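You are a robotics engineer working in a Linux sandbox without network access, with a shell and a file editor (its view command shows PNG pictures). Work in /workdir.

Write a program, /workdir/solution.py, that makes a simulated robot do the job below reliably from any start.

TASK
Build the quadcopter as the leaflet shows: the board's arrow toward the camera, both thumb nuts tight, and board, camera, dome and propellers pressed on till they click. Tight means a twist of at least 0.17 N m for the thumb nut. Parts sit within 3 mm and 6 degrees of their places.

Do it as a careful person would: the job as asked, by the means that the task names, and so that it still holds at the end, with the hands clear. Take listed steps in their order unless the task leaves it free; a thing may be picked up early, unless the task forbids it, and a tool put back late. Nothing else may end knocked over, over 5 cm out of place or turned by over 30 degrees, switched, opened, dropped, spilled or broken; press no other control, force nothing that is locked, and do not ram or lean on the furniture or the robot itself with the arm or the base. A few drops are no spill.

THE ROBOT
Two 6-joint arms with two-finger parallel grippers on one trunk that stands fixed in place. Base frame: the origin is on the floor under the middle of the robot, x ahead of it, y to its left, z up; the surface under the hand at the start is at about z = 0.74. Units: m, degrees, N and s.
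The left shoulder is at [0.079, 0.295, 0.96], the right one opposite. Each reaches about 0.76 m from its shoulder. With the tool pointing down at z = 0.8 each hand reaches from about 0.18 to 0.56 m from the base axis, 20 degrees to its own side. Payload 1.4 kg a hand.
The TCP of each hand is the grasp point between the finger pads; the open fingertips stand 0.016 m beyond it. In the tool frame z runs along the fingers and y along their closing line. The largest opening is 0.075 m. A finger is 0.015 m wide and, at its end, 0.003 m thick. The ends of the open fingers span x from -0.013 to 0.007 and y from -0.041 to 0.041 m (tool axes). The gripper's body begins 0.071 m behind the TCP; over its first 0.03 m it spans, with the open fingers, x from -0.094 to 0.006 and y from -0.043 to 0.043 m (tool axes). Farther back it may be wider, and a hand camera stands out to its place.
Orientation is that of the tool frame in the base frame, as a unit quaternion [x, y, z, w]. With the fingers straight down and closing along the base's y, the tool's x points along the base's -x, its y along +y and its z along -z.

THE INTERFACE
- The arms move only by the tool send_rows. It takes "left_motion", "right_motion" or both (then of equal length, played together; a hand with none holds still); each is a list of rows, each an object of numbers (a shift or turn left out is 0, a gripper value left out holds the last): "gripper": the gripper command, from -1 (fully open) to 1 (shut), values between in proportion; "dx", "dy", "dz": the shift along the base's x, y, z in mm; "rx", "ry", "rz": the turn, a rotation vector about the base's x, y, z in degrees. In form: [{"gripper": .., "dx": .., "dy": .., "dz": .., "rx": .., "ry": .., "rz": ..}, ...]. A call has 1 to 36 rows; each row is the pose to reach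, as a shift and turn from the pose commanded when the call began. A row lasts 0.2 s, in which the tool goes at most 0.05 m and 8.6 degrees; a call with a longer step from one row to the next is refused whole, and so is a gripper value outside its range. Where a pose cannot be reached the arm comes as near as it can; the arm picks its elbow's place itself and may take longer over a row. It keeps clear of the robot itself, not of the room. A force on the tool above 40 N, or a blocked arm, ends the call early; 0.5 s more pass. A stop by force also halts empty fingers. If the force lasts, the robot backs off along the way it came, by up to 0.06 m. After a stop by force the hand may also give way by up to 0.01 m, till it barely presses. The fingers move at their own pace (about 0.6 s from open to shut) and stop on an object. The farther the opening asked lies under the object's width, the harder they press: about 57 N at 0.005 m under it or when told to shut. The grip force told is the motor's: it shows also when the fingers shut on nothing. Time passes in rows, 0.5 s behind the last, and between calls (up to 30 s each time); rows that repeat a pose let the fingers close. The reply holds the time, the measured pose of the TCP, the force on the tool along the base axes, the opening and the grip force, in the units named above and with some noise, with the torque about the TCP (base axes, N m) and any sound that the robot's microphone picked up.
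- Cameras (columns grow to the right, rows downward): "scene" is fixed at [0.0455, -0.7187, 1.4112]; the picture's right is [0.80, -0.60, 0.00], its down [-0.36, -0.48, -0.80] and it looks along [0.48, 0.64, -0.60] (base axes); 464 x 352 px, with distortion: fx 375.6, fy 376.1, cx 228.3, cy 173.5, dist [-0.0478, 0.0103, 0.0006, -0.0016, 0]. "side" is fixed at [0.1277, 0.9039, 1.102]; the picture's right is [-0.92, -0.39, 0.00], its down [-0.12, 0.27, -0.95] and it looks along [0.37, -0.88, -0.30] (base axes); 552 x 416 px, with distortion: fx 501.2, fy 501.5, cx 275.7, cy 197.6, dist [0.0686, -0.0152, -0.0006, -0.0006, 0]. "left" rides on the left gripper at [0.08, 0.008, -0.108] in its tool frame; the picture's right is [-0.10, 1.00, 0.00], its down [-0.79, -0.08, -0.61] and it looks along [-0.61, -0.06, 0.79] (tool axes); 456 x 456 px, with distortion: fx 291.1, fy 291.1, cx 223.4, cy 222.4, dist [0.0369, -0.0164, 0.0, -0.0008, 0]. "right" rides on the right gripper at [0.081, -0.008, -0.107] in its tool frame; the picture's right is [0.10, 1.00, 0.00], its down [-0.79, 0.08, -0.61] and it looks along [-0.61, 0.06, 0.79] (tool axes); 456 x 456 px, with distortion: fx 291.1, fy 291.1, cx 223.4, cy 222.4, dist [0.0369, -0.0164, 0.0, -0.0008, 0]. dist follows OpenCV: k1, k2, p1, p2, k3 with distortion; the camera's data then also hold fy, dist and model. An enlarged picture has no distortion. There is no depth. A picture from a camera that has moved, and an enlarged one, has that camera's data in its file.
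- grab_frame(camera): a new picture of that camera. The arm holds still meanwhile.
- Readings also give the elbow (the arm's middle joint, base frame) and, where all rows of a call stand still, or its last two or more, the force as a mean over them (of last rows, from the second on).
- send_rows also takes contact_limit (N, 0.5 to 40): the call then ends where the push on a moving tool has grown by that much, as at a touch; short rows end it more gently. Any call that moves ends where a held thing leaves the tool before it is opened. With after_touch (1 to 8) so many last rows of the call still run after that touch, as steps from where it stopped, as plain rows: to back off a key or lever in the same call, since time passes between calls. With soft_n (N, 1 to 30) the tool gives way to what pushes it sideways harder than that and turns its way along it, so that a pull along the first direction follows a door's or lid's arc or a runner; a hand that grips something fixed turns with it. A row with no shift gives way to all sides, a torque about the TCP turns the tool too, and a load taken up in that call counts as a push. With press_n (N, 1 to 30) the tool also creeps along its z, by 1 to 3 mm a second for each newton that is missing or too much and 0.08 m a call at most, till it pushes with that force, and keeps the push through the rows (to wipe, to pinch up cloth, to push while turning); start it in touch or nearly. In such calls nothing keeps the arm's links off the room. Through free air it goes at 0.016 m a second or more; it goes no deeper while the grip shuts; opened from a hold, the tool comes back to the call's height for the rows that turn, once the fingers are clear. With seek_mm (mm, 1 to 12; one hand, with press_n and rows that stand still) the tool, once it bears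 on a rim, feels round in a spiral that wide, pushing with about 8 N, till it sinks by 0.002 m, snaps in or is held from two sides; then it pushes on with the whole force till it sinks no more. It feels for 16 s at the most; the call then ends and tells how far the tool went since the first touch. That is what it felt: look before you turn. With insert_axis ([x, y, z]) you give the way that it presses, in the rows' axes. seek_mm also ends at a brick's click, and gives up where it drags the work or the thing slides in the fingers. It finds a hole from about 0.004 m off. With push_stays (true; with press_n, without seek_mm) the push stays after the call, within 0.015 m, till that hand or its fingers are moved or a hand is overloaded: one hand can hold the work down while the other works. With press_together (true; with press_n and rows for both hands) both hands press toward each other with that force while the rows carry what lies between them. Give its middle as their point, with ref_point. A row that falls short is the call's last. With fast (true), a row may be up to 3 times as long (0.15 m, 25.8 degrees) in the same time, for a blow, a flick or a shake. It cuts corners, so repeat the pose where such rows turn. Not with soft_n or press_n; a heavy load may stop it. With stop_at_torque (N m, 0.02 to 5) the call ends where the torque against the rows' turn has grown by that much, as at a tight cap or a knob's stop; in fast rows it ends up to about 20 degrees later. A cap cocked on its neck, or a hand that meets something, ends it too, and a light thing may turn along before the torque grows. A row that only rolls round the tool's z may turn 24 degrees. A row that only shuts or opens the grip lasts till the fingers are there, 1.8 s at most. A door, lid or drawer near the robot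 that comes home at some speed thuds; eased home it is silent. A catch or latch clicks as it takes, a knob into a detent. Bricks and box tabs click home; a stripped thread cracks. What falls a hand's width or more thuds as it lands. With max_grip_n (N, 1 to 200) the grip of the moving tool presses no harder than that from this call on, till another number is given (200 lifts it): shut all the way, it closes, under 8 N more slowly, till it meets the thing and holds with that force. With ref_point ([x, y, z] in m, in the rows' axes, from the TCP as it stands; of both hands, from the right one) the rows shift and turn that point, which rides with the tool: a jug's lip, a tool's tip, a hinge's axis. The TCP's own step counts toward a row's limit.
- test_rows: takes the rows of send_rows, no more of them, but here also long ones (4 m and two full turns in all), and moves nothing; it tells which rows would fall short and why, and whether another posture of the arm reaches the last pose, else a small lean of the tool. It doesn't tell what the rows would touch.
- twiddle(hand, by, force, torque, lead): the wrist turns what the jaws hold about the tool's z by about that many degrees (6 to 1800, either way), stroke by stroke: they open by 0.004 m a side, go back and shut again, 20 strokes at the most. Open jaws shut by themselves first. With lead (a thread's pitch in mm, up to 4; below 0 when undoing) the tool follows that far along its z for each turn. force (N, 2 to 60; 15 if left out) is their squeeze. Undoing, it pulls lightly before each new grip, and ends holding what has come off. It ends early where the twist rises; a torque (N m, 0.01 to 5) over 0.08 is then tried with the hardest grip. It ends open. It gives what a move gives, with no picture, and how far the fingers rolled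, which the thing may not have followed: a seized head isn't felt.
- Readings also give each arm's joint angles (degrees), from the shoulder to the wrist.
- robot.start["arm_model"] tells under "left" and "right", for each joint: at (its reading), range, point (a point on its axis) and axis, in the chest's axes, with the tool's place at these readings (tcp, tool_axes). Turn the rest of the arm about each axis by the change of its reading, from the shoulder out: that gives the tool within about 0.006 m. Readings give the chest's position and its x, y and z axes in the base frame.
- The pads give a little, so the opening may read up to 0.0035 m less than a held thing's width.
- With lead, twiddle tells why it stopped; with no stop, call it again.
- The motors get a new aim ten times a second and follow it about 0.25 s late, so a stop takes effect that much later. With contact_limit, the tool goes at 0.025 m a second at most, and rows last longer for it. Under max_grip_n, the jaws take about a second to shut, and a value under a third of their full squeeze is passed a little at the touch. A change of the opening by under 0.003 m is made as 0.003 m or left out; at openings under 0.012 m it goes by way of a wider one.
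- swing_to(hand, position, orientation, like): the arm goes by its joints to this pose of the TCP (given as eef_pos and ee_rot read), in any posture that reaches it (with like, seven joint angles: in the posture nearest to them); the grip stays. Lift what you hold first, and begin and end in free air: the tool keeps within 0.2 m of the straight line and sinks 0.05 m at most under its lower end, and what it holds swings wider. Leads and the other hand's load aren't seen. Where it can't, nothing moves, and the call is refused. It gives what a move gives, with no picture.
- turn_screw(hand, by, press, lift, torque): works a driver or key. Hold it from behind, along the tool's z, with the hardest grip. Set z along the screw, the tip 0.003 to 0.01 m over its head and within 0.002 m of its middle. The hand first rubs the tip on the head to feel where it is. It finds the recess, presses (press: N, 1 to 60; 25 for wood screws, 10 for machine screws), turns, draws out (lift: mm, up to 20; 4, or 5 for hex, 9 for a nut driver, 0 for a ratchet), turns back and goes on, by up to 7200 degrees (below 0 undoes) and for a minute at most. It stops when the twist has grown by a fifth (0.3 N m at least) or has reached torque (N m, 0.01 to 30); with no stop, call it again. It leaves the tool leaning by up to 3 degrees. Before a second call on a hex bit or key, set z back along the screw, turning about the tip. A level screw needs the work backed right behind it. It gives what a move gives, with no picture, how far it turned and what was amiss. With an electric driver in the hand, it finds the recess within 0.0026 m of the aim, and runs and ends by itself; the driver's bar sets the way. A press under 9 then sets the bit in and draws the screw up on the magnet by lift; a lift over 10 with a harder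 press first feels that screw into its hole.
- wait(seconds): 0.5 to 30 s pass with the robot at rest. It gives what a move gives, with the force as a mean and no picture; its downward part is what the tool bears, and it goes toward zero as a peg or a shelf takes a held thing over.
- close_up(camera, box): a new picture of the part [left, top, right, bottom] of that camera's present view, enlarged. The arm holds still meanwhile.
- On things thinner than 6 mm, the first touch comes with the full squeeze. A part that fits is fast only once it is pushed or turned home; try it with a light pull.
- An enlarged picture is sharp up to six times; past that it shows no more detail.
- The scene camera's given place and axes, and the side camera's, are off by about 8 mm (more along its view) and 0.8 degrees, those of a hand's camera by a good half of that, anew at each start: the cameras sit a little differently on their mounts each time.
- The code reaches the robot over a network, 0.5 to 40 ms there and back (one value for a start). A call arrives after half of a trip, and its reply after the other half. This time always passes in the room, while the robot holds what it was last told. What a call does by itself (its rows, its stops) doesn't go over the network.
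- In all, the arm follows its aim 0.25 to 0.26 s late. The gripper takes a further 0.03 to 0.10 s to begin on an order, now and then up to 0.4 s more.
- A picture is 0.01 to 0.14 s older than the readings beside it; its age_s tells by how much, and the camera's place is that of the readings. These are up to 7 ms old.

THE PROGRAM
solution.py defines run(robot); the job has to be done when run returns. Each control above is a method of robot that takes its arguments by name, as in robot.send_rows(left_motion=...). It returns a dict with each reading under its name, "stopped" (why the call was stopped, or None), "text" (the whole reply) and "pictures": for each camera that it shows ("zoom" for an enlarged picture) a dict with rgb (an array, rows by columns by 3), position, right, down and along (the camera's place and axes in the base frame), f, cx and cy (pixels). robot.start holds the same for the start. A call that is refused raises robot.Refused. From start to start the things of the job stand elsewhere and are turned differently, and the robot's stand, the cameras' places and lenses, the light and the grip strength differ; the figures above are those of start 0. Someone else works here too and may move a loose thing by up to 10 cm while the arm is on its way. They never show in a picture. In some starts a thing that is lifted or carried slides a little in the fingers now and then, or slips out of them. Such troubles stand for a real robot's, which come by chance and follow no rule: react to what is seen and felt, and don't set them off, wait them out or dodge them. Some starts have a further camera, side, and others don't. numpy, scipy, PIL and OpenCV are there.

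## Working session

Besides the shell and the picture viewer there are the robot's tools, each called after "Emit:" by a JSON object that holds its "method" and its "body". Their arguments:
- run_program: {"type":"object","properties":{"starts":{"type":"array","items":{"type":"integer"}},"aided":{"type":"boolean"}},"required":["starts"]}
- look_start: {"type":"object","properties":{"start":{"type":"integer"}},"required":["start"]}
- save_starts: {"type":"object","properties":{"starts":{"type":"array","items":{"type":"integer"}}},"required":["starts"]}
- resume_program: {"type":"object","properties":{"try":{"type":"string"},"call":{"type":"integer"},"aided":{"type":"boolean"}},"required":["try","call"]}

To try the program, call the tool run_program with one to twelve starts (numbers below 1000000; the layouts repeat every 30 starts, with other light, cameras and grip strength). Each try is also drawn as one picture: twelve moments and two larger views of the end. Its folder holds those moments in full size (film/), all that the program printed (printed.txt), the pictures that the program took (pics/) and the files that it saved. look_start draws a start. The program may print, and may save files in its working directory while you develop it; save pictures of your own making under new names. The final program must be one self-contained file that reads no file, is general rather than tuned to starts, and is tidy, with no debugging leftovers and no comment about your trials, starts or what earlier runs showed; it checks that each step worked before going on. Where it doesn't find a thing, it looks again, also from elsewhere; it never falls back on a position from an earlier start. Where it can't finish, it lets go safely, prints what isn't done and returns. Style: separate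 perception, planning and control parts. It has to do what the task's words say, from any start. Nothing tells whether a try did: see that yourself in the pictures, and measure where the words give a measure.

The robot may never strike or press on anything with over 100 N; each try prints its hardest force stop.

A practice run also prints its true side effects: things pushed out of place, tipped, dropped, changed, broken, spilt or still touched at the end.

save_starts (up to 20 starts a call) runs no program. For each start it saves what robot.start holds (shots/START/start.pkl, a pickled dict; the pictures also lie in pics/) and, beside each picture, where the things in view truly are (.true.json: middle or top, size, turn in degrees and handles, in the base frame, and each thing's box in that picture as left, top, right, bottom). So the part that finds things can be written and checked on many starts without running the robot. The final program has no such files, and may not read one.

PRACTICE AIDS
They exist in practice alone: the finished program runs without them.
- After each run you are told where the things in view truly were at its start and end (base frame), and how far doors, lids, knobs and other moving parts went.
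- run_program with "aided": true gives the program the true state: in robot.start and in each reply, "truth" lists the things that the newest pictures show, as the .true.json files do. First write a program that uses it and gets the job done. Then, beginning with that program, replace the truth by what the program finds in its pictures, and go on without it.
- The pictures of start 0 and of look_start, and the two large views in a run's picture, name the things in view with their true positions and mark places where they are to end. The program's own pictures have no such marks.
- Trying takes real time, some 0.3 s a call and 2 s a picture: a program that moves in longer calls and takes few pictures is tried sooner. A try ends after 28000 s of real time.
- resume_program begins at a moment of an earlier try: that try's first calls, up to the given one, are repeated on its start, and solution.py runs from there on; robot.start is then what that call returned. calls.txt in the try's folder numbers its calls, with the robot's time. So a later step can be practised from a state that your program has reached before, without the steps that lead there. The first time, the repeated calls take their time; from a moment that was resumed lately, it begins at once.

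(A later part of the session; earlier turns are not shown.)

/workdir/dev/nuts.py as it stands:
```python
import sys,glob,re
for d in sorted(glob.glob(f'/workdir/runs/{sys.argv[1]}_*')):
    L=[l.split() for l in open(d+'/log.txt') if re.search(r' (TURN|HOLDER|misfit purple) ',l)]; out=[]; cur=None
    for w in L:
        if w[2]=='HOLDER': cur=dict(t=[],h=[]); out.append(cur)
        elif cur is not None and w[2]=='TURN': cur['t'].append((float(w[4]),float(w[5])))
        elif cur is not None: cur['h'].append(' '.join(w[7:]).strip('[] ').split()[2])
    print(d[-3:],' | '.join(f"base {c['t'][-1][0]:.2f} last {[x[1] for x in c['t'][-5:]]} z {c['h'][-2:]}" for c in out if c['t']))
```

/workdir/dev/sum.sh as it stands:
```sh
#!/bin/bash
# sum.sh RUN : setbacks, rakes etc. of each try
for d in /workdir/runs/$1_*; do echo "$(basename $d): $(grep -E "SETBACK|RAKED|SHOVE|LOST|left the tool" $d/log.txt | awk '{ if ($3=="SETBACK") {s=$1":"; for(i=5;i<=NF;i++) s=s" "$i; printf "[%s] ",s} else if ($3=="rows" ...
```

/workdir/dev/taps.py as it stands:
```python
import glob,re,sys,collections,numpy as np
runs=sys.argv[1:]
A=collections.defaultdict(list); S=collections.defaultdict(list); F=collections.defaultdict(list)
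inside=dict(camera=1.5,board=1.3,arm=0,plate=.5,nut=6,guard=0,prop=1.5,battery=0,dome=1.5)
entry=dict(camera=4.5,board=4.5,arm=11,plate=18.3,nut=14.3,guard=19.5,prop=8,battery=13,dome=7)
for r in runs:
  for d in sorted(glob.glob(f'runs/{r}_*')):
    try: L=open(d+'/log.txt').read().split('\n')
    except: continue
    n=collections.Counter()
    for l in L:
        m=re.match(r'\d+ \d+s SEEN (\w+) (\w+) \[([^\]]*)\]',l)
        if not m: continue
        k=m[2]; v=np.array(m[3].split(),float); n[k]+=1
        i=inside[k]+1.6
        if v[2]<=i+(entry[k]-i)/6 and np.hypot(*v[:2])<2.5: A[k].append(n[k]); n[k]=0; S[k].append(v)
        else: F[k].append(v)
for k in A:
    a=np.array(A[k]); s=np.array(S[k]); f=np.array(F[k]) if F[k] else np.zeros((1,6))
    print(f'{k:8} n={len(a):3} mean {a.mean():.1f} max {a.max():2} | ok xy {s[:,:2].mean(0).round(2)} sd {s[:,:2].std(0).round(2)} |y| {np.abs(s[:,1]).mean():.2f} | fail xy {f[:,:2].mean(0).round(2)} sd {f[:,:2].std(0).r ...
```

Emit:
{"method": "run_program", "body": {"starts": [229,230,231,232,234,235,236,237,238,239,247,256]}}

```text
start 229: the program ran to its end; ended at 1189 s after 1193 calls; force stops 0; side effects: none; picture: runs/053_start229/film.png
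truly, at the start (base frame, m): quadcopter hub middle [0.505, -0.065, 0.773], turned -93.0 degrees; motor arm middle [0.354, -0.286, 0.765], turned -16.0 degrees; rotor guard middle [0.624, -0.293, 0.754], turned -90.0 degrees; motor arm middle [0.353, 0.166, 0.765], turned 113.0 degrees; rotor guard middle [0.606, 0.083, 0.754], turned 97.0 degrees; motor arm middle [0.473, 0.178, 0.765], turned 99.0 degrees; rotor guard middle [0.598, 0.232, 0.754], turned 111.0 degrees; motor arm middle [0.458, -0.325, 0.765], turned -96.0 degrees; rotor guard middle [0.619, -0.412, 0.754], turned -178.0 degrees; top plate middle [0.49, -0.2, 0.748], turned 0.0 degrees; flight battery middle [0.337, 0.041, 0.755], turned 90.0 degrees; kit propeller middle [0.436, -0.408, 0.748], turned -4.0 degrees; kit propeller middle [0.472, 0.305, 0.748], turned 65.0 degrees; kit propeller middle [0.342, 0.309, 0.748], turned -178.0 degrees; kit propeller middle [0.431, -0.464, 0.748], turned -1.0 degrees; control board middle [0.386, -0.095, 0.745], turned -121.0 degrees
truly, at the end (base frame, m): quadcopter hub middle [0.37, -0.039, 0.773], turned -94.0 degrees; motor arm middle [0.308, -0.096, 0.766], turned -136.0 degrees; rotor guard middle [0.458, -0.134, 0.778], turned -47.0 degrees; motor arm middle [0.314, 0.025, 0.766], turned 132.0 degrees; rotor guard middle [0.466, 0.048, 0.778], turned 43.0 degrees; motor arm middle [0.433, 0.018, 0.766], turned 43.0 degrees; rotor guard middle [0.284, 0.058, 0.778], turned 132.0 degrees; motor arm middle [0.427, -0.101, 0.766], turned -47.0 degrees; rotor guard middle [0.276, -0.127, 0.778], turned -136.0 degrees; top plate middle [0.37, -0.038, 0.772], turned -94.0 degrees; flight battery middle [0.369, -0.039, 0.783], turned 87.0 degrees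; kit propeller middle [0.284, -0.119, 0.791], turned 43.0 degrees; kit propeller middle [0.292, 0.049, 0.791], turned -47.0 degrees; kit propeller middle [0.457, 0.04, 0.791], turned 42.0 degrees; kit propeller middle [0.45, -0.125, 0.791], turned -46.0 degrees; control board middle [0.37, -0.039, 0.756], turned -93.0 degrees

start 230: the program ran to its end; ended at 1184 s after 1152 calls; force stops 0; side effects: none; picture: runs/053_start230/film.png
truly, at the start (base frame, m): quadcopter hub middle [0.481, -0.005, 0.773], turned -81.0 degrees; motor arm middle [0.376, -0.275, 0.765], turned -91.0 degrees; rotor guard middle [0.603, -0.202, 0.754], turned -108.0 degrees; motor arm middle [0.406, 0.201, 0.765], turned -108.0 degrees; rotor guard middle [0.59, 0.215, 0.754], turned 86.0 degrees; motor arm middle [0.3, 0.259, 0.765], turned 95.0 degrees; rotor guard middle [0.55, 0.35, 0.754], turned 80.0 degrees; motor arm middle [0.462, -0.29, 0.765], turned -66.0 degrees; rotor guard middle [0.714, -0.379, 0.754], turned 24.0 degrees; top plate middle [0.465, -0.16, 0.748], turned -2.0 degrees; flight battery middle [0.616, 0.094, 0.755], turned -170.0 degrees; kit propeller middle [0.363, -0.398, 0.748], turned -110.0 degrees; kit propeller middle [0.49, 0.226, 0.748], turned 106.0 degrees; kit propeller middle [0.419, 0.358, 0.748], turned 168.0 degrees; kit propeller middle [0.481, -0.399, 0.748], turned -34.0 degrees; control board middle [0.3, -0.077, 0.745], turned -101.0 degrees
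truly, at the end (base frame, m): quadcopter hub middle [0.367, -0.026, 0.773], turned -91.0 degrees; motor arm middle [0.306, -0.085, 0.766], turned -134.0 degrees; rotor guard middle [0.458, -0.117, 0.778], turned -44.0 degrees; motor arm middle [0.309, 0.037, 0.766], turned 132.0 degrees; rotor guard middle [0.275, -0.117, 0.778], turned -135.0 degrees; motor arm middle [0.428, 0.033, 0.766], turned 45.0 degrees; rotor guard middle [0.459, 0.065, 0.778], turned 45.0 degrees; motor arm middle [0.426, -0.086, 0.766], turned -44.0 degrees; rotor guard middle [0.28, 0.07, 0.778], turned 131.0 degrees; top plate middle [0.366, -0.025, 0.772], turned -91.0 degrees; flight battery middle [0.365, -0.024, 0.783], turned 89.0 degrees; kit propeller middle [0.284, -0.109, 0.791], turned -135.0 degrees; kit propeller middle [0.288, 0.061, 0.791], turned 132.0 degrees; kit propeller middle [0.451, 0.057, 0.791], turned -135.0 degrees; kit propeller middle [0.45, -0.109, 0.791], turned -43.0 degrees; control board middle [0.367, -0.026, 0.756], turned -91.0 degrees

start 231: the program ran to its end; ended at 1148 s after 1152 calls; force stops 0; side effects: none; picture: runs/053_start231/film.png
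truly, at the start (base frame, m): quadcopter hub middle [0.453, 0.031, 0.773], turned -90.0 degrees; motor arm middle [0.327, -0.192, 0.765], turned -84.0 degrees; rotor guard middle [0.543, -0.24, 0.754], turned -89.0 degrees; motor arm middle [0.3, 0.176, 0.765], turned 4.0 degrees; rotor guard middle [0.541, 0.209, 0.754], turned 87.0 degrees; motor arm middle [0.401, 0.212, 0.765], turned 96.0 degrees; rotor guard middle [0.531, 0.349, 0.754], turned -96.0 degrees; motor arm middle [0.437, -0.281, 0.765], turned -91.0 degrees; rotor guard middle [0.61, -0.38, 0.754], turned 148.0 degrees; top plate middle [0.456, -0.112, 0.748], turned 13.0 degrees; flight battery middle [0.234, 0.091, 0.755], turned -152.0 degrees; kit propeller middle [0.312, -0.357, 0.748], turned 70.0 degrees; kit propeller middle [0.404, 0.307, 0.748], turned -7.0 degrees; kit propeller middle [0.271, 0.338, 0.748], turned 179.0 degrees; kit propeller middle [0.459, -0.394, 0.748], turned 4.0 degrees; control board middle [0.578, 0.048, 0.745], turned 175.0 degrees
truly, at the end (base frame, m): quadcopter hub middle [0.348, -0.001, 0.773], turned -94.0 degrees; motor arm middle [0.284, -0.055, 0.766], turned -140.0 degrees; rotor guard middle [0.435, -0.097, 0.778], turned -47.0 degrees; motor arm middle [0.293, 0.064, 0.766], turned 131.0 degrees; rotor guard middle [0.445, 0.086, 0.778], turned 42.0 degrees; motor arm middle [0.412, 0.056, 0.766], turned 43.0 degrees; rotor guard middle [0.264, 0.097, 0.778], turned 132.0 degrees; motor arm middle [0.405, -0.064, 0.766], turned -47.0 degrees; rotor guard middle [0.249, -0.083, 0.778], turned -141.0 degrees; top plate middle [0.349, -0.001, 0.772], turned 86.0 degrees; flight battery middle [0.349, -0.002, 0.783], turned -94.0 degrees;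 kit propeller middle [0.259, -0.076, 0.791], turned 38.0 degrees; kit propeller middle [0.272, 0.088, 0.791], turned -48.0 degrees; kit propeller middle [0.436, 0.078, 0.791], turned -138.0 degrees; kit propeller middle [0.427, -0.088, 0.791], turned -46.0 degrees; control board middle [0.348, -0.001, 0.756], turned -95.0 degrees
Setback: the yellow guard is not where it was.
Setback: something is in the way of the right hand.
Setback: the yellow guard is not where it was.

start 232: the program ran to its end; ended at 1374 s after 1379 calls; force stops 0; side effects: none; picture: runs/053_start232/film.png
truly, at the start (base frame, m): quadcopter hub middle [0.5, -0.065, 0.773], turned -90.0 degrees; motor arm middle [0.348, -0.24, 0.765], turned 141.0 degrees; rotor guard middle [0.659, -0.271, 0.754], turned -68.0 degrees; motor arm middle [0.4, 0.167, 0.765], turned 67.0 degrees; rotor guard middle [0.515, 0.169, 0.754], turned 87.0 degrees; motor arm middle [0.618, 0.006, 0.765], turned 69.0 degrees; rotor guard middle [0.533, 0.306, 0.754], turned 92.0 degrees; motor arm middle [0.486, -0.318, 0.765], turned -83.0 degrees; rotor guard middle [0.641, -0.402, 0.754], turned -88.0 degrees; top plate middle [0.49, -0.2, 0.748], turned 0.0 degrees; flight battery middle [0.3, -0.052, 0.755], turned 2.0 degrees; kit propeller middle [0.451, -0.434, 0.748], turned 14.0 degrees; kit propeller middle [0.42, 0.308, 0.748], turned 111.0 degrees; kit propeller middle [0.305, 0.109, 0.748], turned -89.0 degrees; kit propeller middle [0.301, -0.361, 0.748], turned -27.0 degrees; control board middle [0.336, 0.299, 0.745], turned 123.0 degrees
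truly, at the end (base frame, m): quadcopter hub middle [0.372, -0.027, 0.773], turned -97.0 degrees; motor arm middle [0.305, -0.08, 0.766], turned -141.0 degrees; rotor guard middle [0.454, -0.127, 0.778], turned -50.0 degrees; motor arm middle [0.319, 0.039, 0.766], turned 130.0 degrees; rotor guard middle [0.29, 0.073, 0.778], turned 130.0 degrees; motor arm middle [0.438, 0.026, 0.766], turned 40.0 degrees; rotor guard middle [0.472, 0.055, 0.778], turned 40.0 degrees; motor arm middle [0.425, -0.093, 0.766], turned -50.0 degrees; rotor guard middle [0.271, -0.108, 0.778], turned -141.0 degrees; top plate middle [0.373, -0.028, 0.772], turned -97.0 degrees; flight battery middle [0.373, -0.027, 0.783], turned -97.0 degrees; kit propeller middle [0.28, -0.1, 0.791], turned 38.0 degrees; kit propeller middle [0.298, 0.064, 0.791], turned 131.0 degrees; kit propeller middle [0.463, 0.047, 0.791], turned 39.0 degrees; kit propeller middle [0.446, -0.118, 0.791], turned -49.0 degrees; control board middle [0.372, -0.027, 0.756], turned -98.0 degrees
Setback: the purple nut is not where it was.
Setback: the green board does not click.
Setback: the left hand was stopped.

start 234: the program ran to its end; ended at 1225 s after 1212 calls; force stops 0; side effects: none; picture: runs/053_start234/film.png
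truly, at the start (base frame, m): quadcopter hub middle [0.456, 0.058, 0.773], turned -89.0 degrees; motor arm middle [0.253, -0.18, 0.765], turned -85.0 degrees; rotor guard middle [0.578, -0.185, 0.754], turned -94.0 degrees; motor arm middle [0.262, 0.27, 0.765], turned 109.0 degrees; rotor guard middle [0.551, 0.263, 0.754], turned 87.0 degrees; motor arm middle [0.374, 0.315, 0.765], turned 167.0 degrees; rotor guard middle [0.551, 0.386, 0.754], turned 97.0 degrees; motor arm middle [0.427, -0.23, 0.765], turned -93.0 degrees; rotor guard middle [0.73, -0.318, 0.754], turned 151.0 degrees; top plate middle [0.44, -0.1, 0.748], turned 0.0 degrees; flight battery middle [0.596, 0.152, 0.755], turned -119.0 degrees; kit propeller middle [0.334, -0.272, 0.748], turned -11.0 degrees; kit propeller middle [0.273, 0.106, 0.748], turned -29.0 degrees; kit propeller middle [0.31, 0.403, 0.748], turned -18.0 degrees; kit propeller middle [0.422, -0.366, 0.748], turned 0.0 degrees; control board middle [0.276, 0.008, 0.745], turned -15.0 degrees
truly, at the end (base frame, m): quadcopter hub middle [0.356, 0.041, 0.773], turned -97.0 degrees; motor arm middle [0.291, -0.012, 0.766], turned -140.0 degrees; rotor guard middle [0.439, -0.058, 0.778], turned -49.0 degrees; motor arm middle [0.304, 0.108, 0.766], turned 127.0 degrees; rotor guard middle [0.456, 0.124, 0.778], turned 39.0 degrees; motor arm middle [0.422, 0.095, 0.766], turned 40.0 degrees; rotor guard middle [0.277, 0.144, 0.778], turned 126.0 degrees; motor arm middle [0.41, -0.024, 0.766], turned -49.0 degrees; rotor guard middle [0.257, -0.041, 0.778], turned -140.0 degrees; top plate middle [0.357, 0.041, 0.772], turned -97.0 degrees; flight battery middle [0.356, 0.041, 0.783], turned -97.0 degrees; kit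 propeller middle [0.266, -0.033, 0.791], turned 39.0 degrees; kit propeller middle [0.284, 0.134, 0.791], turned -53.0 degrees; kit propeller middle [0.447, 0.116, 0.791], turned 39.0 degrees; kit propeller middle [0.432, -0.049, 0.791], turned -48.0 degrees; control board middle [0.356, 0.041, 0.756], turned -96.0 degrees

start 235: the program ran to its end; ended at 1147 s after 1183 calls; force stops 0; side effects: none; picture: runs/053_start235/film.png
truly, at the start (base frame, m): quadcopter hub middle [0.468, 0.04, 0.773], turned -88.0 degrees; motor arm middle [0.442, -0.225, 0.765], turned -93.0 degrees; rotor guard middle [0.635, -0.185, 0.754], turned -82.0 degrees; motor arm middle [0.441, 0.344, 0.765], turned -163.0 degrees; rotor guard middle [0.63, 0.264, 0.754], turned -93.0 degrees; motor arm middle [0.534, 0.179, 0.765], turned 89.0 degrees; rotor guard middle [0.612, 0.395, 0.754], turned 93.0 degrees; motor arm middle [0.641, 0.023, 0.765], turned -73.0 degrees; rotor guard middle [0.663, -0.34, 0.754], turned 57.0 degrees; top plate middle [0.445, -0.105, 0.748], turned -5.0 degrees; flight battery middle [0.314, 0.378, 0.755], turned -72.0 degrees; kit propeller middle [0.52, -0.333, 0.748], turned 13.0 degrees; kit propeller middle [0.437, 0.435, 0.748], turned 4.0 degrees; kit propeller middle [0.322, 0.262, 0.748], turned 44.0 degrees; kit propeller middle [0.329, -0.342, 0.748], turned 20.0 degrees; control board middle [0.313, -0.059, 0.745], turned -174.0 degrees
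truly, at the end (base frame, m): quadcopter hub middle [0.369, -0.001, 0.773], turned -91.0 degrees; motor arm middle [0.308, -0.06, 0.766], turned -136.0 degrees; rotor guard middle [0.461, -0.091, 0.778], turned -43.0 degrees; motor arm middle [0.311, 0.06, 0.766], turned 133.0 degrees; rotor guard middle [0.461, 0.09, 0.778], turned 45.0 degrees; motor arm middle [0.429, 0.059, 0.766], turned 46.0 degrees; rotor guard middle [0.28, 0.093, 0.778], turned 134.0 degrees; motor arm middle [0.429, -0.061, 0.766], turned -43.0 degrees; rotor guard middle [0.275, -0.09, 0.778], turned -136.0 degrees; top plate middle [0.37, 0.0, 0.772], turned -91.0 degrees; flight battery middle [0.369, 0.0, 0.783], turned -91.0 degrees; kit propeller middle [0.284, -0.082, 0.791], turned 43.0 degrees; kit propeller middle [0.288, 0.084, 0.791], turned -46.0 degrees; kit propeller middle [0.452, 0.082, 0.791], turned 44.0 degrees; kit propeller middle [0.453, -0.083, 0.791], turned -42.0 degrees; control board middle [0.369, -0.001, 0.756], turned -91.0 degrees
Setback: the white dome is not where it was.

start 236: the program ran to its end; ended at 1236 s after 1193 calls; force stops 0; side effects: none; picture: runs/053_start236/film.png
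truly, at the start (base frame, m): quadcopter hub middle [0.507, -0.07, 0.773], turned -92.0 degrees; motor arm middle [0.44, -0.336, 0.765], turned -125.0 degrees; rotor guard middle [0.57, -0.294, 0.754], turned -89.0 degrees; motor arm middle [0.319, 0.231, 0.765], turned 94.0 degrees; rotor guard middle [0.565, 0.137, 0.754], turned -176.0 degrees; motor arm middle [0.463, 0.2, 0.765], turned 76.0 degrees; rotor guard middle [0.58, 0.284, 0.754], turned 163.0 degrees; motor arm middle [0.314, -0.19, 0.765], turned -34.0 degrees; rotor guard middle [0.8, -0.303, 0.754], turned -176.0 degrees; top plate middle [0.49, -0.2, 0.748], turned 0.0 degrees; flight battery middle [0.446, 0.067, 0.755], turned -157.0 degrees; kit propeller middle [0.343, -0.329, 0.748], turned -102.0 degrees; kit propeller middle [0.37, 0.209, 0.748], turned -89.0 degrees; kit propeller middle [0.443, 0.303, 0.748], turned -9.0 degrees; kit propeller middle [0.336, -0.441, 0.748], turned -157.0 degrees; control board middle [0.35, 0.025, 0.745], turned 160.0 degrees
truly, at the end (base frame, m): quadcopter hub middle [0.373, -0.039, 0.773], turned -96.0 degrees; motor arm middle [0.307, -0.092, 0.766], turned -142.0 degrees; rotor guard middle [0.456, -0.138, 0.778], turned -49.0 degrees; motor arm middle [0.321, 0.028, 0.766], turned 127.0 degrees; rotor guard middle [0.294, 0.063, 0.778], turned 127.0 degrees; motor arm middle [0.439, 0.015, 0.766], turned 41.0 degrees; rotor guard middle [0.473, 0.044, 0.778], turned 40.0 degrees; motor arm middle [0.427, -0.104, 0.766], turned -49.0 degrees; rotor guard middle [0.273, -0.12, 0.778], turned -141.0 degrees; top plate middle [0.374, -0.039, 0.772], turned 83.0 degrees; flight battery middle [0.373, -0.039, 0.783], turned -97.0 degrees;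 kit propeller middle [0.282, -0.112, 0.791], turned -143.0 degrees; kit propeller middle [0.301, 0.054, 0.791], turned -52.0 degrees; kit propeller middle [0.464, 0.036, 0.791], turned -141.0 degrees; kit propeller middle [0.449, -0.129, 0.791], turned 131.0 degrees; control board middle [0.373, -0.039, 0.756], turned -96.0 degrees
Setback: the black plate is not where it was.

start 237: the program ran to its end; ended at 1243 s after 1242 calls; force stops 0; side effects: none; picture: runs/053_start237/film.png
truly, at the start (base frame, m): quadcopter hub middle [0.45, -0.065, 0.773], turned -90.0 degrees; motor arm middle [0.275, -0.355, 0.765], turned -117.0 degrees; rotor guard middle [0.548, -0.31, 0.754], turned -93.0 degrees; motor arm middle [0.264, 0.159, 0.765], turned 112.0 degrees; rotor guard middle [0.515, 0.081, 0.754], turned -90.0 degrees; motor arm middle [0.388, 0.106, 0.765], turned -176.0 degrees; rotor guard middle [0.551, 0.281, 0.754], turned 90.0 degrees; motor arm middle [0.402, -0.323, 0.765], turned 135.0 degrees; rotor guard middle [0.641, -0.437, 0.754], turned 80.0 degrees; top plate middle [0.44, -0.2, 0.748], turned 0.0 degrees; flight battery middle [0.59, -0.093, 0.755], turned -81.0 degrees; kit propeller middle [0.386, -0.449, 0.748], turned -18.0 degrees; kit propeller middle [0.384, 0.221, 0.748], turned 60.0 degrees; kit propeller middle [0.687, 0.241, 0.748], turned 82.0 degrees; kit propeller middle [0.513, -0.447, 0.748], turned 86.0 degrees; control board middle [0.291, -0.168, 0.745], turned -112.0 degrees
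truly, at the end (base frame, m): quadcopter hub middle [0.362, 0.01, 0.773], turned -96.0 degrees; motor arm middle [0.298, -0.045, 0.766], turned -138.0 degrees; rotor guard middle [0.447, -0.088, 0.778], turned -48.0 degrees; motor arm middle [0.309, 0.076, 0.766], turned 128.0 degrees; rotor guard middle [0.462, 0.093, 0.778], turned 40.0 degrees; motor arm middle [0.428, 0.064, 0.766], turned 41.0 degrees; rotor guard middle [0.281, 0.11, 0.778], turned 129.0 degrees; motor arm middle [0.417, -0.055, 0.766], turned -48.0 degrees; rotor guard middle [0.264, -0.074, 0.778], turned -139.0 degrees; top plate middle [0.363, 0.009, 0.772], turned -96.0 degrees; flight battery middle [0.363, 0.009, 0.783], turned -96.0 degrees; kit propeller middle [0.273, -0.067, 0.791], turned 40.0 degrees; kit propeller middle [0.289, 0.102, 0.791], turned -50.0 degrees; kit propeller middle [0.452, 0.085, 0.791], turned 40.0 degrees; kit propeller middle [0.439, -0.079, 0.791], turned -47.0 degrees; control board middle [0.362, 0.01, 0.756], turned -96.0 degrees
Setback: the blue prop is not held as it should be.

start 238: the program ran to its end; ended at 1210 s after 1235 calls; force stops 0; side effects: none; picture: runs/053_start238/film.png
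truly, at the start (base frame, m): quadcopter hub middle [0.553, -0.101, 0.773], turned 83.0 degrees; motor arm middle [0.284, -0.193, 0.765], turned -67.0 degrees; rotor guard middle [0.523, -0.336, 0.754], turned -104.0 degrees; motor arm middle [0.344, 0.099, 0.765], turned 77.0 degrees; rotor guard middle [0.546, 0.1, 0.754], turned 96.0 degrees; motor arm middle [0.276, 0.252, 0.765], turned 37.0 degrees; rotor guard middle [0.576, 0.239, 0.754], turned 86.0 degrees; motor arm middle [0.395, -0.337, 0.765], turned -94.0 degrees; rotor guard middle [0.543, -0.497, 0.754], turned 145.0 degrees; top plate middle [0.402, -0.162, 0.748], turned -101.0 degrees; flight battery middle [0.4, -0.044, 0.755], turned -95.0 degrees; kit propeller middle [0.29, -0.427, 0.748], turned 23.0 degrees; kit propeller middle [0.239, 0.089, 0.748], turned 99.0 degrees; kit propeller middle [0.442, 0.254, 0.748], turned 0.0 degrees; kit propeller middle [0.343, -0.508, 0.748], turned -1.0 degrees; control board middle [0.299, -0.017, 0.745], turned -51.0 degrees
truly, at the end (base frame, m): quadcopter hub middle [0.364, -0.058, 0.773], turned -96.0 degrees; motor arm middle [0.298, -0.112, 0.766], turned -140.0 degrees; rotor guard middle [0.264, -0.14, 0.778], turned -141.0 degrees; motor arm middle [0.309, 0.007, 0.766], turned 131.0 degrees; rotor guard middle [0.28, 0.04, 0.778], turned 131.0 degrees; motor arm middle [0.428, -0.003, 0.766], turned 42.0 degrees; rotor guard middle [0.462, 0.027, 0.778], turned 41.0 degrees; motor arm middle [0.419, -0.123, 0.766], turned -48.0 degrees; rotor guard middle [0.448, -0.156, 0.778], turned -48.0 degrees; top plate middle [0.364, -0.059, 0.772], turned -96.0 degrees; flight battery middle [0.364, -0.059, 0.783], turned -96.0 degrees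; kit propeller middle [0.273, -0.133, 0.791], turned 39.0 degrees; kit propeller middle [0.287, 0.031, 0.791], turned 132.0 degrees; kit propeller middle [0.452, 0.019, 0.791], turned 40.0 degrees; kit propeller middle [0.441, -0.147, 0.791], turned -46.0 degrees; control board middle [0.364, -0.058, 0.756], turned -95.0 degrees
Setback: the blue prop is not where it was.

start 239: the program ran to its end; ended at 1228 s after 1233 calls; force stops 0; side effects: none; picture: runs/053_start239/film.png
truly, at the start (base frame, m): quadcopter hub middle [0.574, 0.066, 0.773], turned 98.0 degrees; motor arm middle [0.332, -0.266, 0.765], turned -107.0 degrees; rotor guard middle [0.585, -0.192, 0.754], turned -90.0 degrees; motor arm middle [0.328, 0.371, 0.765], turned -101.0 degrees; rotor guard middle [0.578, 0.253, 0.754], turned 90.0 degrees; motor arm middle [0.477, 0.292, 0.765], turned 91.0 degrees; rotor guard middle [0.699, 0.386, 0.754], turned -91.0 degrees; motor arm middle [0.471, -0.258, 0.765], turned -89.0 degrees; rotor guard middle [0.617, -0.325, 0.754], turned 28.0 degrees; top plate middle [0.523, -0.075, 0.748], turned 5.0 degrees; flight battery middle [0.34, 0.182, 0.755], turned -5.0 degrees; kit propeller middle [0.391, -0.002, 0.748], turned -126.0 degrees; kit propeller middle [0.474, 0.16, 0.748], turned -91.0 degrees; kit propeller middle [0.566, 0.434, 0.748], turned 10.0 degrees; kit propeller middle [0.475, -0.354, 0.748], turned -175.0 degrees; control board middle [0.401, 0.275, 0.745], turned 133.0 degrees
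truly, at the end (base frame, m): quadcopter hub middle [0.362, 0.001, 0.773], turned -93.0 degrees; motor arm middle [0.299, -0.057, 0.766], turned -137.0 degrees; rotor guard middle [0.451, -0.093, 0.778], turned -44.0 degrees; motor arm middle [0.305, 0.064, 0.766], turned 132.0 degrees; rotor guard middle [0.456, 0.089, 0.778], turned 43.0 degrees; motor arm middle [0.424, 0.058, 0.766], turned 44.0 degrees; rotor guard middle [0.266, -0.087, 0.778], turned -137.0 degrees; motor arm middle [0.419, -0.062, 0.766], turned -46.0 degrees; rotor guard middle [0.275, 0.096, 0.778], turned 133.0 degrees; top plate middle [0.362, 0.0, 0.772], turned 86.0 degrees; flight battery middle [0.361, 0.001, 0.783], turned 86.0 degrees; kit propeller middle [0.275, -0.079, 0.791], turned -138.0 degrees; kit propeller middle [0.283, 0.088, 0.791], turned -47.0 degrees; kit propeller middle [0.447, 0.081, 0.791], turned 42.0 degrees; kit propeller middle [0.442, -0.085, 0.791], turned 136.0 degrees; control board middle [0.362, 0.001, 0.756], turned -94.0 degrees

start 247: the program ran to its end; ended at 1321 s after 1264 calls; force stops 0; side effects: none; picture: runs/053_start247/film.png
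truly, at the start (base frame, m): quadcopter hub middle [0.516, 0.001, 0.773], turned -3.0 degrees; motor arm middle [0.344, -0.304, 0.765], turned 28.0 degrees; rotor guard middle [0.584, -0.249, 0.754], turned -88.0 degrees; motor arm middle [0.4, 0.151, 0.765], turned 104.0 degrees; rotor guard middle [0.618, 0.225, 0.754], turned 93.0 degrees; motor arm middle [0.479, 0.231, 0.765], turned 94.0 degrees; rotor guard middle [0.599, 0.338, 0.754], turned 89.0 degrees; motor arm middle [0.468, -0.265, 0.765], turned -85.0 degrees; rotor guard middle [0.542, -0.411, 0.754], turned 69.0 degrees; top plate middle [0.501, -0.148, 0.748], turned 0.0 degrees; flight battery middle [0.665, 0.088, 0.755], turned -172.0 degrees; kit propeller middle [0.355, -0.39, 0.748], turned 160.0 degrees; kit propeller middle [0.365, 0.301, 0.748], turned -156.0 degrees; kit propeller middle [0.468, 0.357, 0.748], turned -3.0 degrees; kit propeller middle [0.769, -0.384, 0.748], turned -99.0 degrees; control board middle [0.372, 0.055, 0.745], turned 71.0 degrees
truly, at the end (base frame, m): quadcopter hub middle [0.365, -0.027, 0.773], turned -95.0 degrees; motor arm middle [0.3, -0.082, 0.766], turned -140.0 degrees; rotor guard middle [0.45, -0.125, 0.778], turned -48.0 degrees; motor arm middle [0.31, 0.037, 0.766], turned 131.0 degrees; rotor guard middle [0.462, 0.058, 0.778], turned 42.0 degrees; motor arm middle [0.429, 0.028, 0.766], turned 42.0 degrees; rotor guard middle [0.265, -0.111, 0.778], turned -140.0 degrees; motor arm middle [0.42, -0.092, 0.766], turned -48.0 degrees; rotor guard middle [0.281, 0.072, 0.778], turned 131.0 degrees; top plate middle [0.365, -0.028, 0.772], turned -96.0 degrees; flight battery middle [0.365, -0.028, 0.783], turned -96.0 degrees; kit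 propeller middle [0.275, -0.103, 0.791], turned -141.0 degrees; kit propeller middle [0.289, 0.062, 0.791], turned 132.0 degrees; kit propeller middle [0.454, 0.05, 0.791], turned 41.0 degrees; kit propeller middle [0.442, -0.116, 0.791], turned -47.0 degrees; control board middle [0.365, -0.027, 0.756], turned -95.0 degrees
Setback: the blue prop did not come along.
Setback: the blue prop did not come along.
Setback: the blue prop did not come along.
Setback: the blue prop is not where it was.

start 256: the program ran to its end; ended at 1202 s after 1203 calls; force stops 0; side effects: none; picture: runs/053_start256/film.png
truly, at the start (base frame, m): quadcopter hub middle [0.502, 0.109, 0.773], turned -78.0 degrees; motor arm middle [0.333, -0.18, 0.765], turned -67.0 degrees; rotor guard middle [0.608, -0.11, 0.754], turned -91.0 degrees; motor arm middle [0.338, 0.349, 0.765], turned -65.0 degrees; rotor guard middle [0.587, 0.311, 0.754], turned 90.0 degrees; motor arm middle [0.468, 0.385, 0.765], turned 115.0 degrees; rotor guard middle [0.615, 0.443, 0.754], turned 82.0 degrees; motor arm middle [0.421, -0.173, 0.765], turned -77.0 degrees; rotor guard middle [0.688, -0.249, 0.754], turned 96.0 degrees; top plate middle [0.482, -0.046, 0.748], turned 0.0 degrees; flight battery middle [0.335, 0.221, 0.755], turned -114.0 degrees; kit propeller middle [0.428, -0.292, 0.748], turned -22.0 degrees; kit propeller middle [0.563, 0.232, 0.748], turned -8.0 degrees; kit propeller middle [0.423, 0.485, 0.748], turned 4.0 degrees; kit propeller middle [0.528, -0.211, 0.748], turned -7.0 degrees; control board middle [0.664, 0.103, 0.745], turned -168.0 degrees
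truly, at the end (base frame, m): quadcopter hub middle [0.369, 0.046, 0.773], turned -94.0 degrees; motor arm middle [0.313, 0.109, 0.766], turned 133.0 degrees; rotor guard middle [0.456, -0.05, 0.778], turned -47.0 degrees; motor arm middle [0.306, -0.01, 0.766], turned -138.0 degrees; rotor guard middle [0.466, 0.133, 0.778], turned 42.0 degrees; motor arm middle [0.433, 0.102, 0.766], turned 43.0 degrees; rotor guard middle [0.283, 0.142, 0.778], turned 133.0 degrees; motor arm middle [0.426, -0.017, 0.766], turned -47.0 degrees; rotor guard middle [0.272, -0.04, 0.778], turned -138.0 degrees; top plate middle [0.37, 0.045, 0.772], turned 85.0 degrees; flight battery middle [0.369, 0.045, 0.783], turned -95.0 degrees; kit propeller middle [0.282, -0.032, 0.791], turned -139.0 degrees; kit propeller middle [0.291, 0.133, 0.791], turned -47.0 degrees; kit propeller middle [0.457, 0.125, 0.791], turned 42.0 degrees; kit propeller middle [0.448, -0.041, 0.791], turned -45.0 degrees; control board middle [0.369, 0.046, 0.756], turned -95.0 degrees
Setback: the red arm is not held as it should be.
Setback: the black plate is not where it was.
Setback: the white dome is not held as it should be.
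```

```bash
cd /workdir && bash dev/sum.sh 053; python3 dev/nuts.py 053 | tail -30; python3 dev/taps.py 053; ls runs/053_start234; ls dev
```

```text
053_start229: 
053_start230: 249:RAKED-battery 842:LOST-dome 
053_start231: 835:LOST-guard [835: yellow guard is not where it was] [850: is in the way of the right hand] 853:LOST-guard [853: yellow guard is not where it was] 
053_start232: 271:LOST-nut [271: purple nut is not where it was] 387:SHOVE-[ [387: green board does not click] 470:LEFT [470: left hand was stopped] 
053_start234: 30:LOST-board 283:RAKED-guard 
053_start235: 1143:LOST-dome [1146: white dome is not where it was] 
053_start236: 293:LOST-plate [293: black plate is not where it was] 333:RAKED-guard 347:RAKED-guard 
053_start237: 66:LOST-board [1035: blue prop is not held as it should be] 
053_start238: 256:LOST-prop [256: blue prop is not where it was] 1005:LEFT 
053_start239: 
053_start247: 286:RAKED-battery 323:RAKED-dome 357:RAKED-dome 375:RAKED-prop [375: blue prop did not come along] 390:RAKED-prop [390: blue prop did not come along] 407:RAKED-prop [407: blue prop did not come along] 422:RAKED-prop 1065:LOST-prop [1065: blue prop is not where it was] 
053_start256: 53:LOST-guard [304: red arm is not held as it should be] 400:LOST-plate [400: black plate is not where it was] [1166: white dome is not held as it should be] 
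229 base 0.08 last [0.19, 0.15, 0.23, 0.24, 0.32] z ['1.26', '6.37'] | base 0.09 last [0.16, 0.19, 0.3, 0.25, 0.32] z ['0.42', '-0.61']
230 base 0.09 last [0.05, 0.16, 0.25, 0.29, 0.42] z ['1.08', '5.95'] | base 0.10 last [0.15, 0.17, 0.23, 0.21, 0.34] z ['0.64', '-0.58']
231 base 0.08 last [0.09, 0.12, 0.21, 0.3, 0.4] z ['-0.44', '5.48'] | base 0.09 last [0.09, 0.23, 0.22, 0.19, 0.36] z ['0.88', '1.04']
232 base 0.09 last [0.06, 0.08, 0.16, 0.33, 0.26] z ['-0.66', '6.69'] | base 0.08 last [0.11, 0.23, 0.2, 0.3, 0.31] z ['-0.14', '0.84']
234 base 0.07 last [0.05, 0.05, 0.22, 0.29, 0.34] z ['-0.71', '6.91'] | base 0.08 last [0.14, 0.22, 0.17, 0.28, 0.33] z ['0.52', '0.92']
235 base 0.08 last [0.14, 0.15, 0.2, 0.28, 0.32] z ['-0.22', '7.4'] | base 0.07 last [0.19, 0.22, 0.2, 0.23, 0.41] z ['0.42', '1.5']
236 base 0.08 last [0.01, 0.06, 0.14, 0.22, 0.46] z ['-0.41', '6.92'] | base 0.09 last [0.21, 0.14, 0.29, 0.27, 0.27] z ['0.38', '1.03']
237 base 0.07 last [0.12, 0.14, 0.18, 0.36, 0.31] z ['-0.31', '5.47'] | base 0.10 last [0.18, 0.17, 0.23, 0.31, 0.32] z ['0.24', '0.18']
238 base 0.08 last [0.04, 0.03, 0.18, 0.3, 0.37] z ['-0.78', '5.42'] | base 0.09 last [0.17, 0.16, 0.2, 0.22, 0.41] z ['0.65', '0.58']
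239 base 0.10 last [0.09, 0.15, 0.24, 0.28, 0.32] z ['-0.63', '5.65'] | base 0.09 last [0.3, 0.25, 0.19, 0.26, 0.4] z ['0.14', '1.2']
247 base 0.10 last [0.08, 0.17, 0.3, 0.2, 0.42] z ['-0.19', '5.82'] | base 0.07 last [0.18, 0.14, 0.19, 0.25, 0.35] z ['0.44', '0.42']
256 base 0.08 last [0.28, 0.13, 0.28, 0.27, 0.29] z ['-0.75', '6.3'] | base 0.08 last [0.24, 0.15, 0.2, 0.24, 0.42] z ['0.25', '0.49']
camera   n= 12 mean 2.7 max  6 | ok xy [0.14 0.4 ] sd [0.26 0.15] |y| 0.40 | fail xy [0.4  0.22] sd [1.13 0.82] z [4.6 4.9 5.2]
board    n= 14 mean 1.6 max  3 | ok xy [-0.07  0.01] sd [0.2  0.19] |y| 0.15 | fail xy [ 0.67 -0.45] sd [1.3  0.65] z [3.4 3.6 4. ]
arm      n= 48 mean 1.4 max  4 | ok xy [-0.16 -0.  ] sd [0.4  0.38] |y| 0.32 | fail xy [-0.82 -0.46] sd [1.21 1.9 ] z [10.4 10.8 11. ]
plate    n= 12 mean 1.2 max  2 | ok xy [0.09 0.13] sd [0.4  0.25] |y| 0.25 | fail xy [0.98 0.26] sd [0.58 0.78] z [16.1 17.6 17.9]
nut      n= 24 mean 1.7 max  6 | ok xy [ 0.06 -0.01] sd [0.32 0.37] |y| 0.27 | fail xy [-0.04  0.08] sd [1.4  1.59] z [11.  13.  14.1]
guard    n= 48 mean 1.0 max  1 | ok xy [-0.09 -0.11] sd [0.36 0.3 ] |y| 0.26 | fail xy [0. 0.] sd [0. 0.] z [0. 0. 0.]
prop     n= 48 mean 1.1 max  3 | ok xy [0.15 0.06] sd [0.53 0.33] |y| 0.27 | fail xy [-0.64  0.56] sd [0.7  1.87] z [6.2 6.6 6.7]
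battery  n= 12 mean 4.3 max 14 | ok xy [0.16 0.28] sd [0.42 0.56] |y| 0.56 | fail xy [-0.08 -0.47] sd [1.03 1.3 ] z [12.8 13.1 14.9]
dome     n= 12 mean 2.2 max  6 | ok xy [ 0.27 -0.57] sd [0.51 0.36] |y| 0.57 | fail xy [-0.05  0.36] sd [1.43 1.06] z [5.9 6.7 7.1]
calls.txt
film
film.png
log.txt
o0010_confirm.jpg
o0011_confirm.jpg
o0012_confirm.jpg
o0013_confirm.jpg
o0014_confirm.jpg
o0015_confirm.jpg
o0015_look.jpg
o0019_confirm.jpg
o0019_look.jpg
o0023_confirm.jpg
o0024_confirm.jpg
o0025_confirm.jpg
o0026_confirm.jpg
o0027_confirm.jpg
o0027_look.jpg
o0031_confirm.jpg
o0031_look.jpg
o0035_confirm.jpg
o0036_confirm.jpg
o0037_confirm.jpg
o0037_look.jpg
o0040_look.jpg
o0043_look.jpg
o0051_confirm.jpg
o0051_look.jpg
o0054_look.jpg
o0058_confirm.jpg
o0059_confirm.jpg
o0060_confirm.jpg
o0060_look.jpg
o0063_look.jpg
o0067_confirm.jpg
o0067_look.jpg
o0070_look.jpg
o0073_look.jpg
o0077_look.jpg
o0078_inspect.jpg
o0080_inspect.jpg
o0084_held.jpg
o0087_look.jpg
o0088_held.jpg
o0090_held.jpg
o0094_look.jpg
o0098_look.jpg
o0099_inspect.jpg
o0101_inspect.jpg
o0106_held.jpg
o0109_look.jpg
o0110_held.jpg
o0112_held.jpg
o0116_look.jpg
o0119_look.jpg
o0120_inspect.jpg
o0122_inspect.jpg
o0126_held.jpg
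o0129_look.jpg
o0130_held.jpg
o0132_held.jpg
o0136_look.jpg
o0140_look.jpg
o0141_inspect.jpg
o0143_inspect.jpg
o0147_held.jpg
o0150_look.jpg
o0151_held.jpg
o0153_held.jpg
o0157_look.jpg
o0161_look.jpg
o0162_inspect.jpg
o0164_inspect.jpg
o0168_held.jpg
o0171_look.jpg
o0172_held.jpg
o0173_held.jpg
o0175_look.jpg
o0176_held.jpg
o0178_held.jpg
o0180_held.jpg
o0183_held.jpg
o0185_held.jpg
o0188_held.jpg
o0190_held.jpg
o0193_look.jpg
o0195_look.jpg
o0205_look.jpg
o0206_seat.jpg
o0214_look.jpg
o0215_inspect.jpg
o0217_inspect.jpg
o0221_held.jpg
o0224_look.jpg
o0225_held.jpg
o0226_held.jpg
o0228_look.jpg
o0229_held.jpg
o0231_held.jpg
o0233_held.jpg
o0236_held.jpg
o0238_held.jpg
o0245_look.jpg
o0246_seat.jpg
o0251_look.jpg
o0252_inspect.jpg
o0254_inspect.jpg
o0258_held.jpg
o0261_look.jpg
o0262_held.jpg
o0264_held.jpg
o0268_look.jpg
o0271_look.jpg
o0272_inspect.jpg
o0274_inspect.jpg
o0283_confirm.jpg
o0283_look.jpg
o0286_look.jpg
o0287_inspect.jpg
o0289_inspect.jpg
o0294_held.jpg
o0297_look.jpg
o0298_held.jpg
o0299_held.jpg
o0301_look.jpg
o0302_held.jpg
o0304_held.jpg
o0307_held.jpg
o0310_look.jpg
o0311_seat.jpg
o0315_look.jpg
o0316_inspect.jpg
o0318_inspect.jpg
o0322_held.jpg
o0325_look.jpg
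o0326_held.jpg
o0327_held.jpg
o0329_look.jpg
o0330_held.jpg
o0332_held.jpg
o0334_held.jpg
o0337_held.jpg
o0339_held.jpg
o0342_held.jpg
o0344_held.jpg
o0347_held.jpg
o0350_held.jpg
o0353_look.jpg
o0354_seat.jpg
o0359_look.jpg
o0360_inspect.jpg
o0362_inspect.jpg
o0366_held.jpg
o0369_look.jpg
o0370_held.jpg
o0371_held.jpg
o0373_look.jpg
o0374_held.jpg
o0376_held.jpg
o0379_held.jpg
o0382_look.jpg
o0383_seat.jpg
o0387_look.jpg
o0388_inspect.jpg
o0390_inspect.jpg
o0394_held.jpg
o0397_look.jpg
o0398_held.jpg
o0399_held.jpg
o0401_look.jpg
o0402_held.jpg
o0404_held.jpg
o0407_held.jpg
o0410_look.jpg
o0411_seat.jpg
o0416_look.jpg
o0417_inspect.jpg
o0419_inspect.jpg
o0423_held.jpg
o0426_look.jpg
o0427_held.jpg
o0428_held.jpg
o0430_look.jpg
o0431_held.jpg
o0433_held.jpg
o0436_held.jpg
o0439_look.jpg
o0440_seat.jpg
o0444_look.jpg
o0445_inspect.jpg
o0447_inspect.jpg
o0451_held.jpg
o0454_look.jpg
o0455_held.jpg
o0456_held.jpg
o0458_look.jpg
o0459_held.jpg
o0461_held.jpg
o0463_held.jpg
o0466_held.jpg
o0469_held.jpg
o0472_look.jpg
o0473_seat.jpg
o0477_look.jpg
o0478_inspect.jpg
o0480_inspect.jpg
o0485_look.jpg
o0487_look.jpg
o0488_seat.jpg
o0498_look.jpg
o0499_seat.jpg
o0507_look.jpg
o0508_seat.jpg
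o0516_look.jpg
o0517_seat.jpg
o0526_look.jpg
o0527_seat.jpg
o0535_look.jpg
o0536_seat.jpg
o0544_look.jpg
o0545_seat.jpg
o0553_look.jpg
o0554_seat.jpg
o0570_look.jpg
o0571_seat.jpg
o0587_look.jpg
o0588_seat.jpg
o0604_look.jpg
o0605_seat.jpg
o0610_look.jpg
o0611_inspect.jpg
o0613_inspect.jpg
o0619_held.jpg
o0622_look.jpg
o0623_held.jpg
o0625_held.jpg
o0629_look.jpg
o0631_look.jpg
o0632_inspect.jpg
o0634_inspect.jpg
o0638_held.jpg
o0641_look.jpg
o0642_held.jpg
o0643_held.jpg
o0645_look.jpg
o0646_held.jpg
o0648_held.jpg
o0650_held.jpg
o0653_held.jpg
o0655_held.jpg
o0658_held.jpg
o0660_held.jpg
o0663_look.jpg
o0664_seat.jpg
o0668_look.jpg
o0669_inspect.jpg
o0671_inspect.jpg
o0676_look.jpg
o0679_look.jpg
o0680_seat.jpg
o0689_look.jpg
o0690_seat.jpg
o0699_look.jpg
o0700_seat.jpg
o0708_look.jpg
o0709_seat.jpg
o0717_look.jpg
o0718_seat.jpg
o0727_look.jpg
o0728_seat.jpg
o0738_look.jpg
o0739_seat.jpg
o0755_look.jpg
o0756_seat.jpg
o0773_look.jpg
o0774_seat.jpg
o0790_look.jpg
o0791_seat.jpg
o0808_look.jpg
o0809_seat.jpg
o0814_look.jpg
o0815_inspect.jpg
o0817_inspect.jpg
o0821_held.jpg
o0824_look.jpg
o0825_held.jpg
o0826_held.jpg
o0828_look.jpg
o0829_held.jpg
o0831_held.jpg
o0835_held.jpg
o0838_look.jpg
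o0839_seat.jpg
o0843_look.jpg
o0844_inspect.jpg
o0846_inspect.jpg
o0850_held.jpg
o0853_look.jpg
o0854_held.jpg
o0855_held.jpg
o0857_look.jpg
o0858_held.jpg
o0860_held.jpg
o0864_held.jpg
o0867_look.jpg
o0868_seat.jpg
o0873_look.jpg
o0874_inspect.jpg
o0876_inspect.jpg
o0880_held.jpg
o0884_look.jpg
o0885_held.jpg
o0886_held.jpg
o0888_look.jpg
o0889_held.jpg
o0891_held.jpg
o0894_held.jpg
o0897_look.jpg
o0898_seat.jpg
o0902_look.jpg
o0903_inspect.jpg
o0905_inspect.jpg
o0909_held.jpg
o0912_look.jpg
o0913_held.jpg
o0915_held.jpg
o0919_look.jpg
o0921_look.jpg
o0922_inspect.jpg
o0924_inspect.jpg
o0929_held.jpg
o0932_look.jpg
o0933_held.jpg
o0934_held.jpg
o0936_look.jpg
o0937_held.jpg
o0939_held.jpg
o0943_held.jpg
o0946_look.jpg
o0947_seat.jpg
o0952_look.jpg
o0953_inspect.jpg
o0955_inspect.jpg
o0959_held.jpg
o0962_look.jpg
o0963_held.jpg
o0964_held.jpg
o0966_look.jpg
o0967_held.jpg
o0969_held.jpg
o0971_held.jpg
o0977_look.jpg
o0978_seat.jpg
o0984_look.jpg
o0985_inspect.jpg
o0987_inspect.jpg
o0991_held.jpg
o0994_look.jpg
o0995_held.jpg
o0996_held.jpg
o0998_look.jpg
o0999_held.jpg
o1001_held.jpg
o1003_held.jpg
o1010_look.jpg
o1011_seat.jpg
o1017_look.jpg
o1018_inspect.jpg
o1020_inspect.jpg
o1024_held.jpg
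o1027_look.jpg
o1028_held.jpg
o1029_held.jpg
o1031_look.jpg
o1032_held.jpg
o1034_held.jpg
o1037_held.jpg
o1040_held.jpg
o1042_held.jpg
o1048_look.jpg
o1049_seat.jpg
o1055_look.jpg
o1056_inspect.jpg
o1058_inspect.jpg
o1062_held.jpg
o1065_look.jpg
o1066_held.jpg
o1067_held.jpg
o1069_look.jpg
o1070_held.jpg
o1072_held.jpg
o1075_held.jpg
o1080_look.jpg
o1081_seat.jpg
o1087_look.jpg
o1088_inspect.jpg
o1090_inspect.jpg
o1095_held.jpg
o1098_look.jpg
o1099_held.jpg
o1101_held.jpg
o1105_look.jpg
o1107_look.jpg
o1108_inspect.jpg
o1110_inspect.jpg
o1114_held.jpg
o1117_look.jpg
o1118_held.jpg
o1119_held.jpg
o1121_look.jpg
o1122_held.jpg
o1124_held.jpg
o1126_held.jpg
o1129_held.jpg
o1131_held.jpg
o1134_held.jpg
o1136_held.jpg
o1139_held.jpg
o1141_held.jpg
o1144_held.jpg
o1146_held.jpg
o1149_held.jpg
o1152_held.jpg
o1155_look.jpg
o1156_seat.jpg
o1159_look.jpg
o1160_inspect.jpg
o1162_inspect.jpg
o1166_held.jpg
o1169_look.jpg
o1170_held.jpg
o1172_held.jpg
o1176_look.jpg
o1178_look.jpg
o1179_inspect.jpg
o1181_inspect.jpg
o1185_held.jpg
o1188_look.jpg
o1189_held.jpg
o1190_held.jpg
o1192_look.jpg
o1193_held.jpg
o1195_held.jpg
o1197_held.jpg
o1200_held.jpg
o1202_held.jpg
o1207_look.jpg
o1208_seat.jpg
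pics
printed.txt
snap_1011.pkl
snap_1049.pkl
snap_1081.pkl
snap_1105.pkl
snap_1156.pkl
snap_116.pkl
snap_1176.pkl
snap_1208.pkl
snap_136.pkl
snap_157.pkl
snap_206.pkl
snap_246.pkl
snap_268.pkl
snap_283.pkl
snap_311.pkl
snap_354.pkl
snap_383.pkl
snap_411.pkl
snap_440.pkl
snap_473.pkl
snap_605.pkl
snap_629.pkl
snap_664.pkl
snap_73.pkl
snap_809.pkl
snap_839.pkl
snap_868.pkl
snap_898.pkl
snap_919.pkl
snap_94.pkl
snap_947.pkl
snap_978.pkl
solution.py
allt.pkl
ba.pkl
ba.py
base.py
camsz.py
ed.py
ex1.py
ex2.py
ex3.py
far.py
final.py
fing.py
fp.json
fr.py
full.sh
hooks.py
kinerr.py
kinerr2.py
lay.py
lay2.py
lg.sh
lib.py
mk.sh
mounts.pkl
nuts.py
ov.py
ov2.py
par.json
pm.py
rect.py
rep.py
res.sh
scene5.py
setp.py
showlog.py
simall.sh
simplan.py
slips.py
snap_s0.pkl
snap_s13.pkl
snap_s15.pkl
snap_s2.pkl
snap_s22.pkl
snap_s26.pkl
snap_s6.pkl
snap_s7.pkl
snap_s9.pkl
sum.sh
t1.py
t2.py
t3.py
t4.py
t5.py
t6.py
t7.py
t8.py
t9.py
taps.py
tile.py
tries.pkl
x1.py
x2.py
x_drop.py
x_survey.py
xl.py
```

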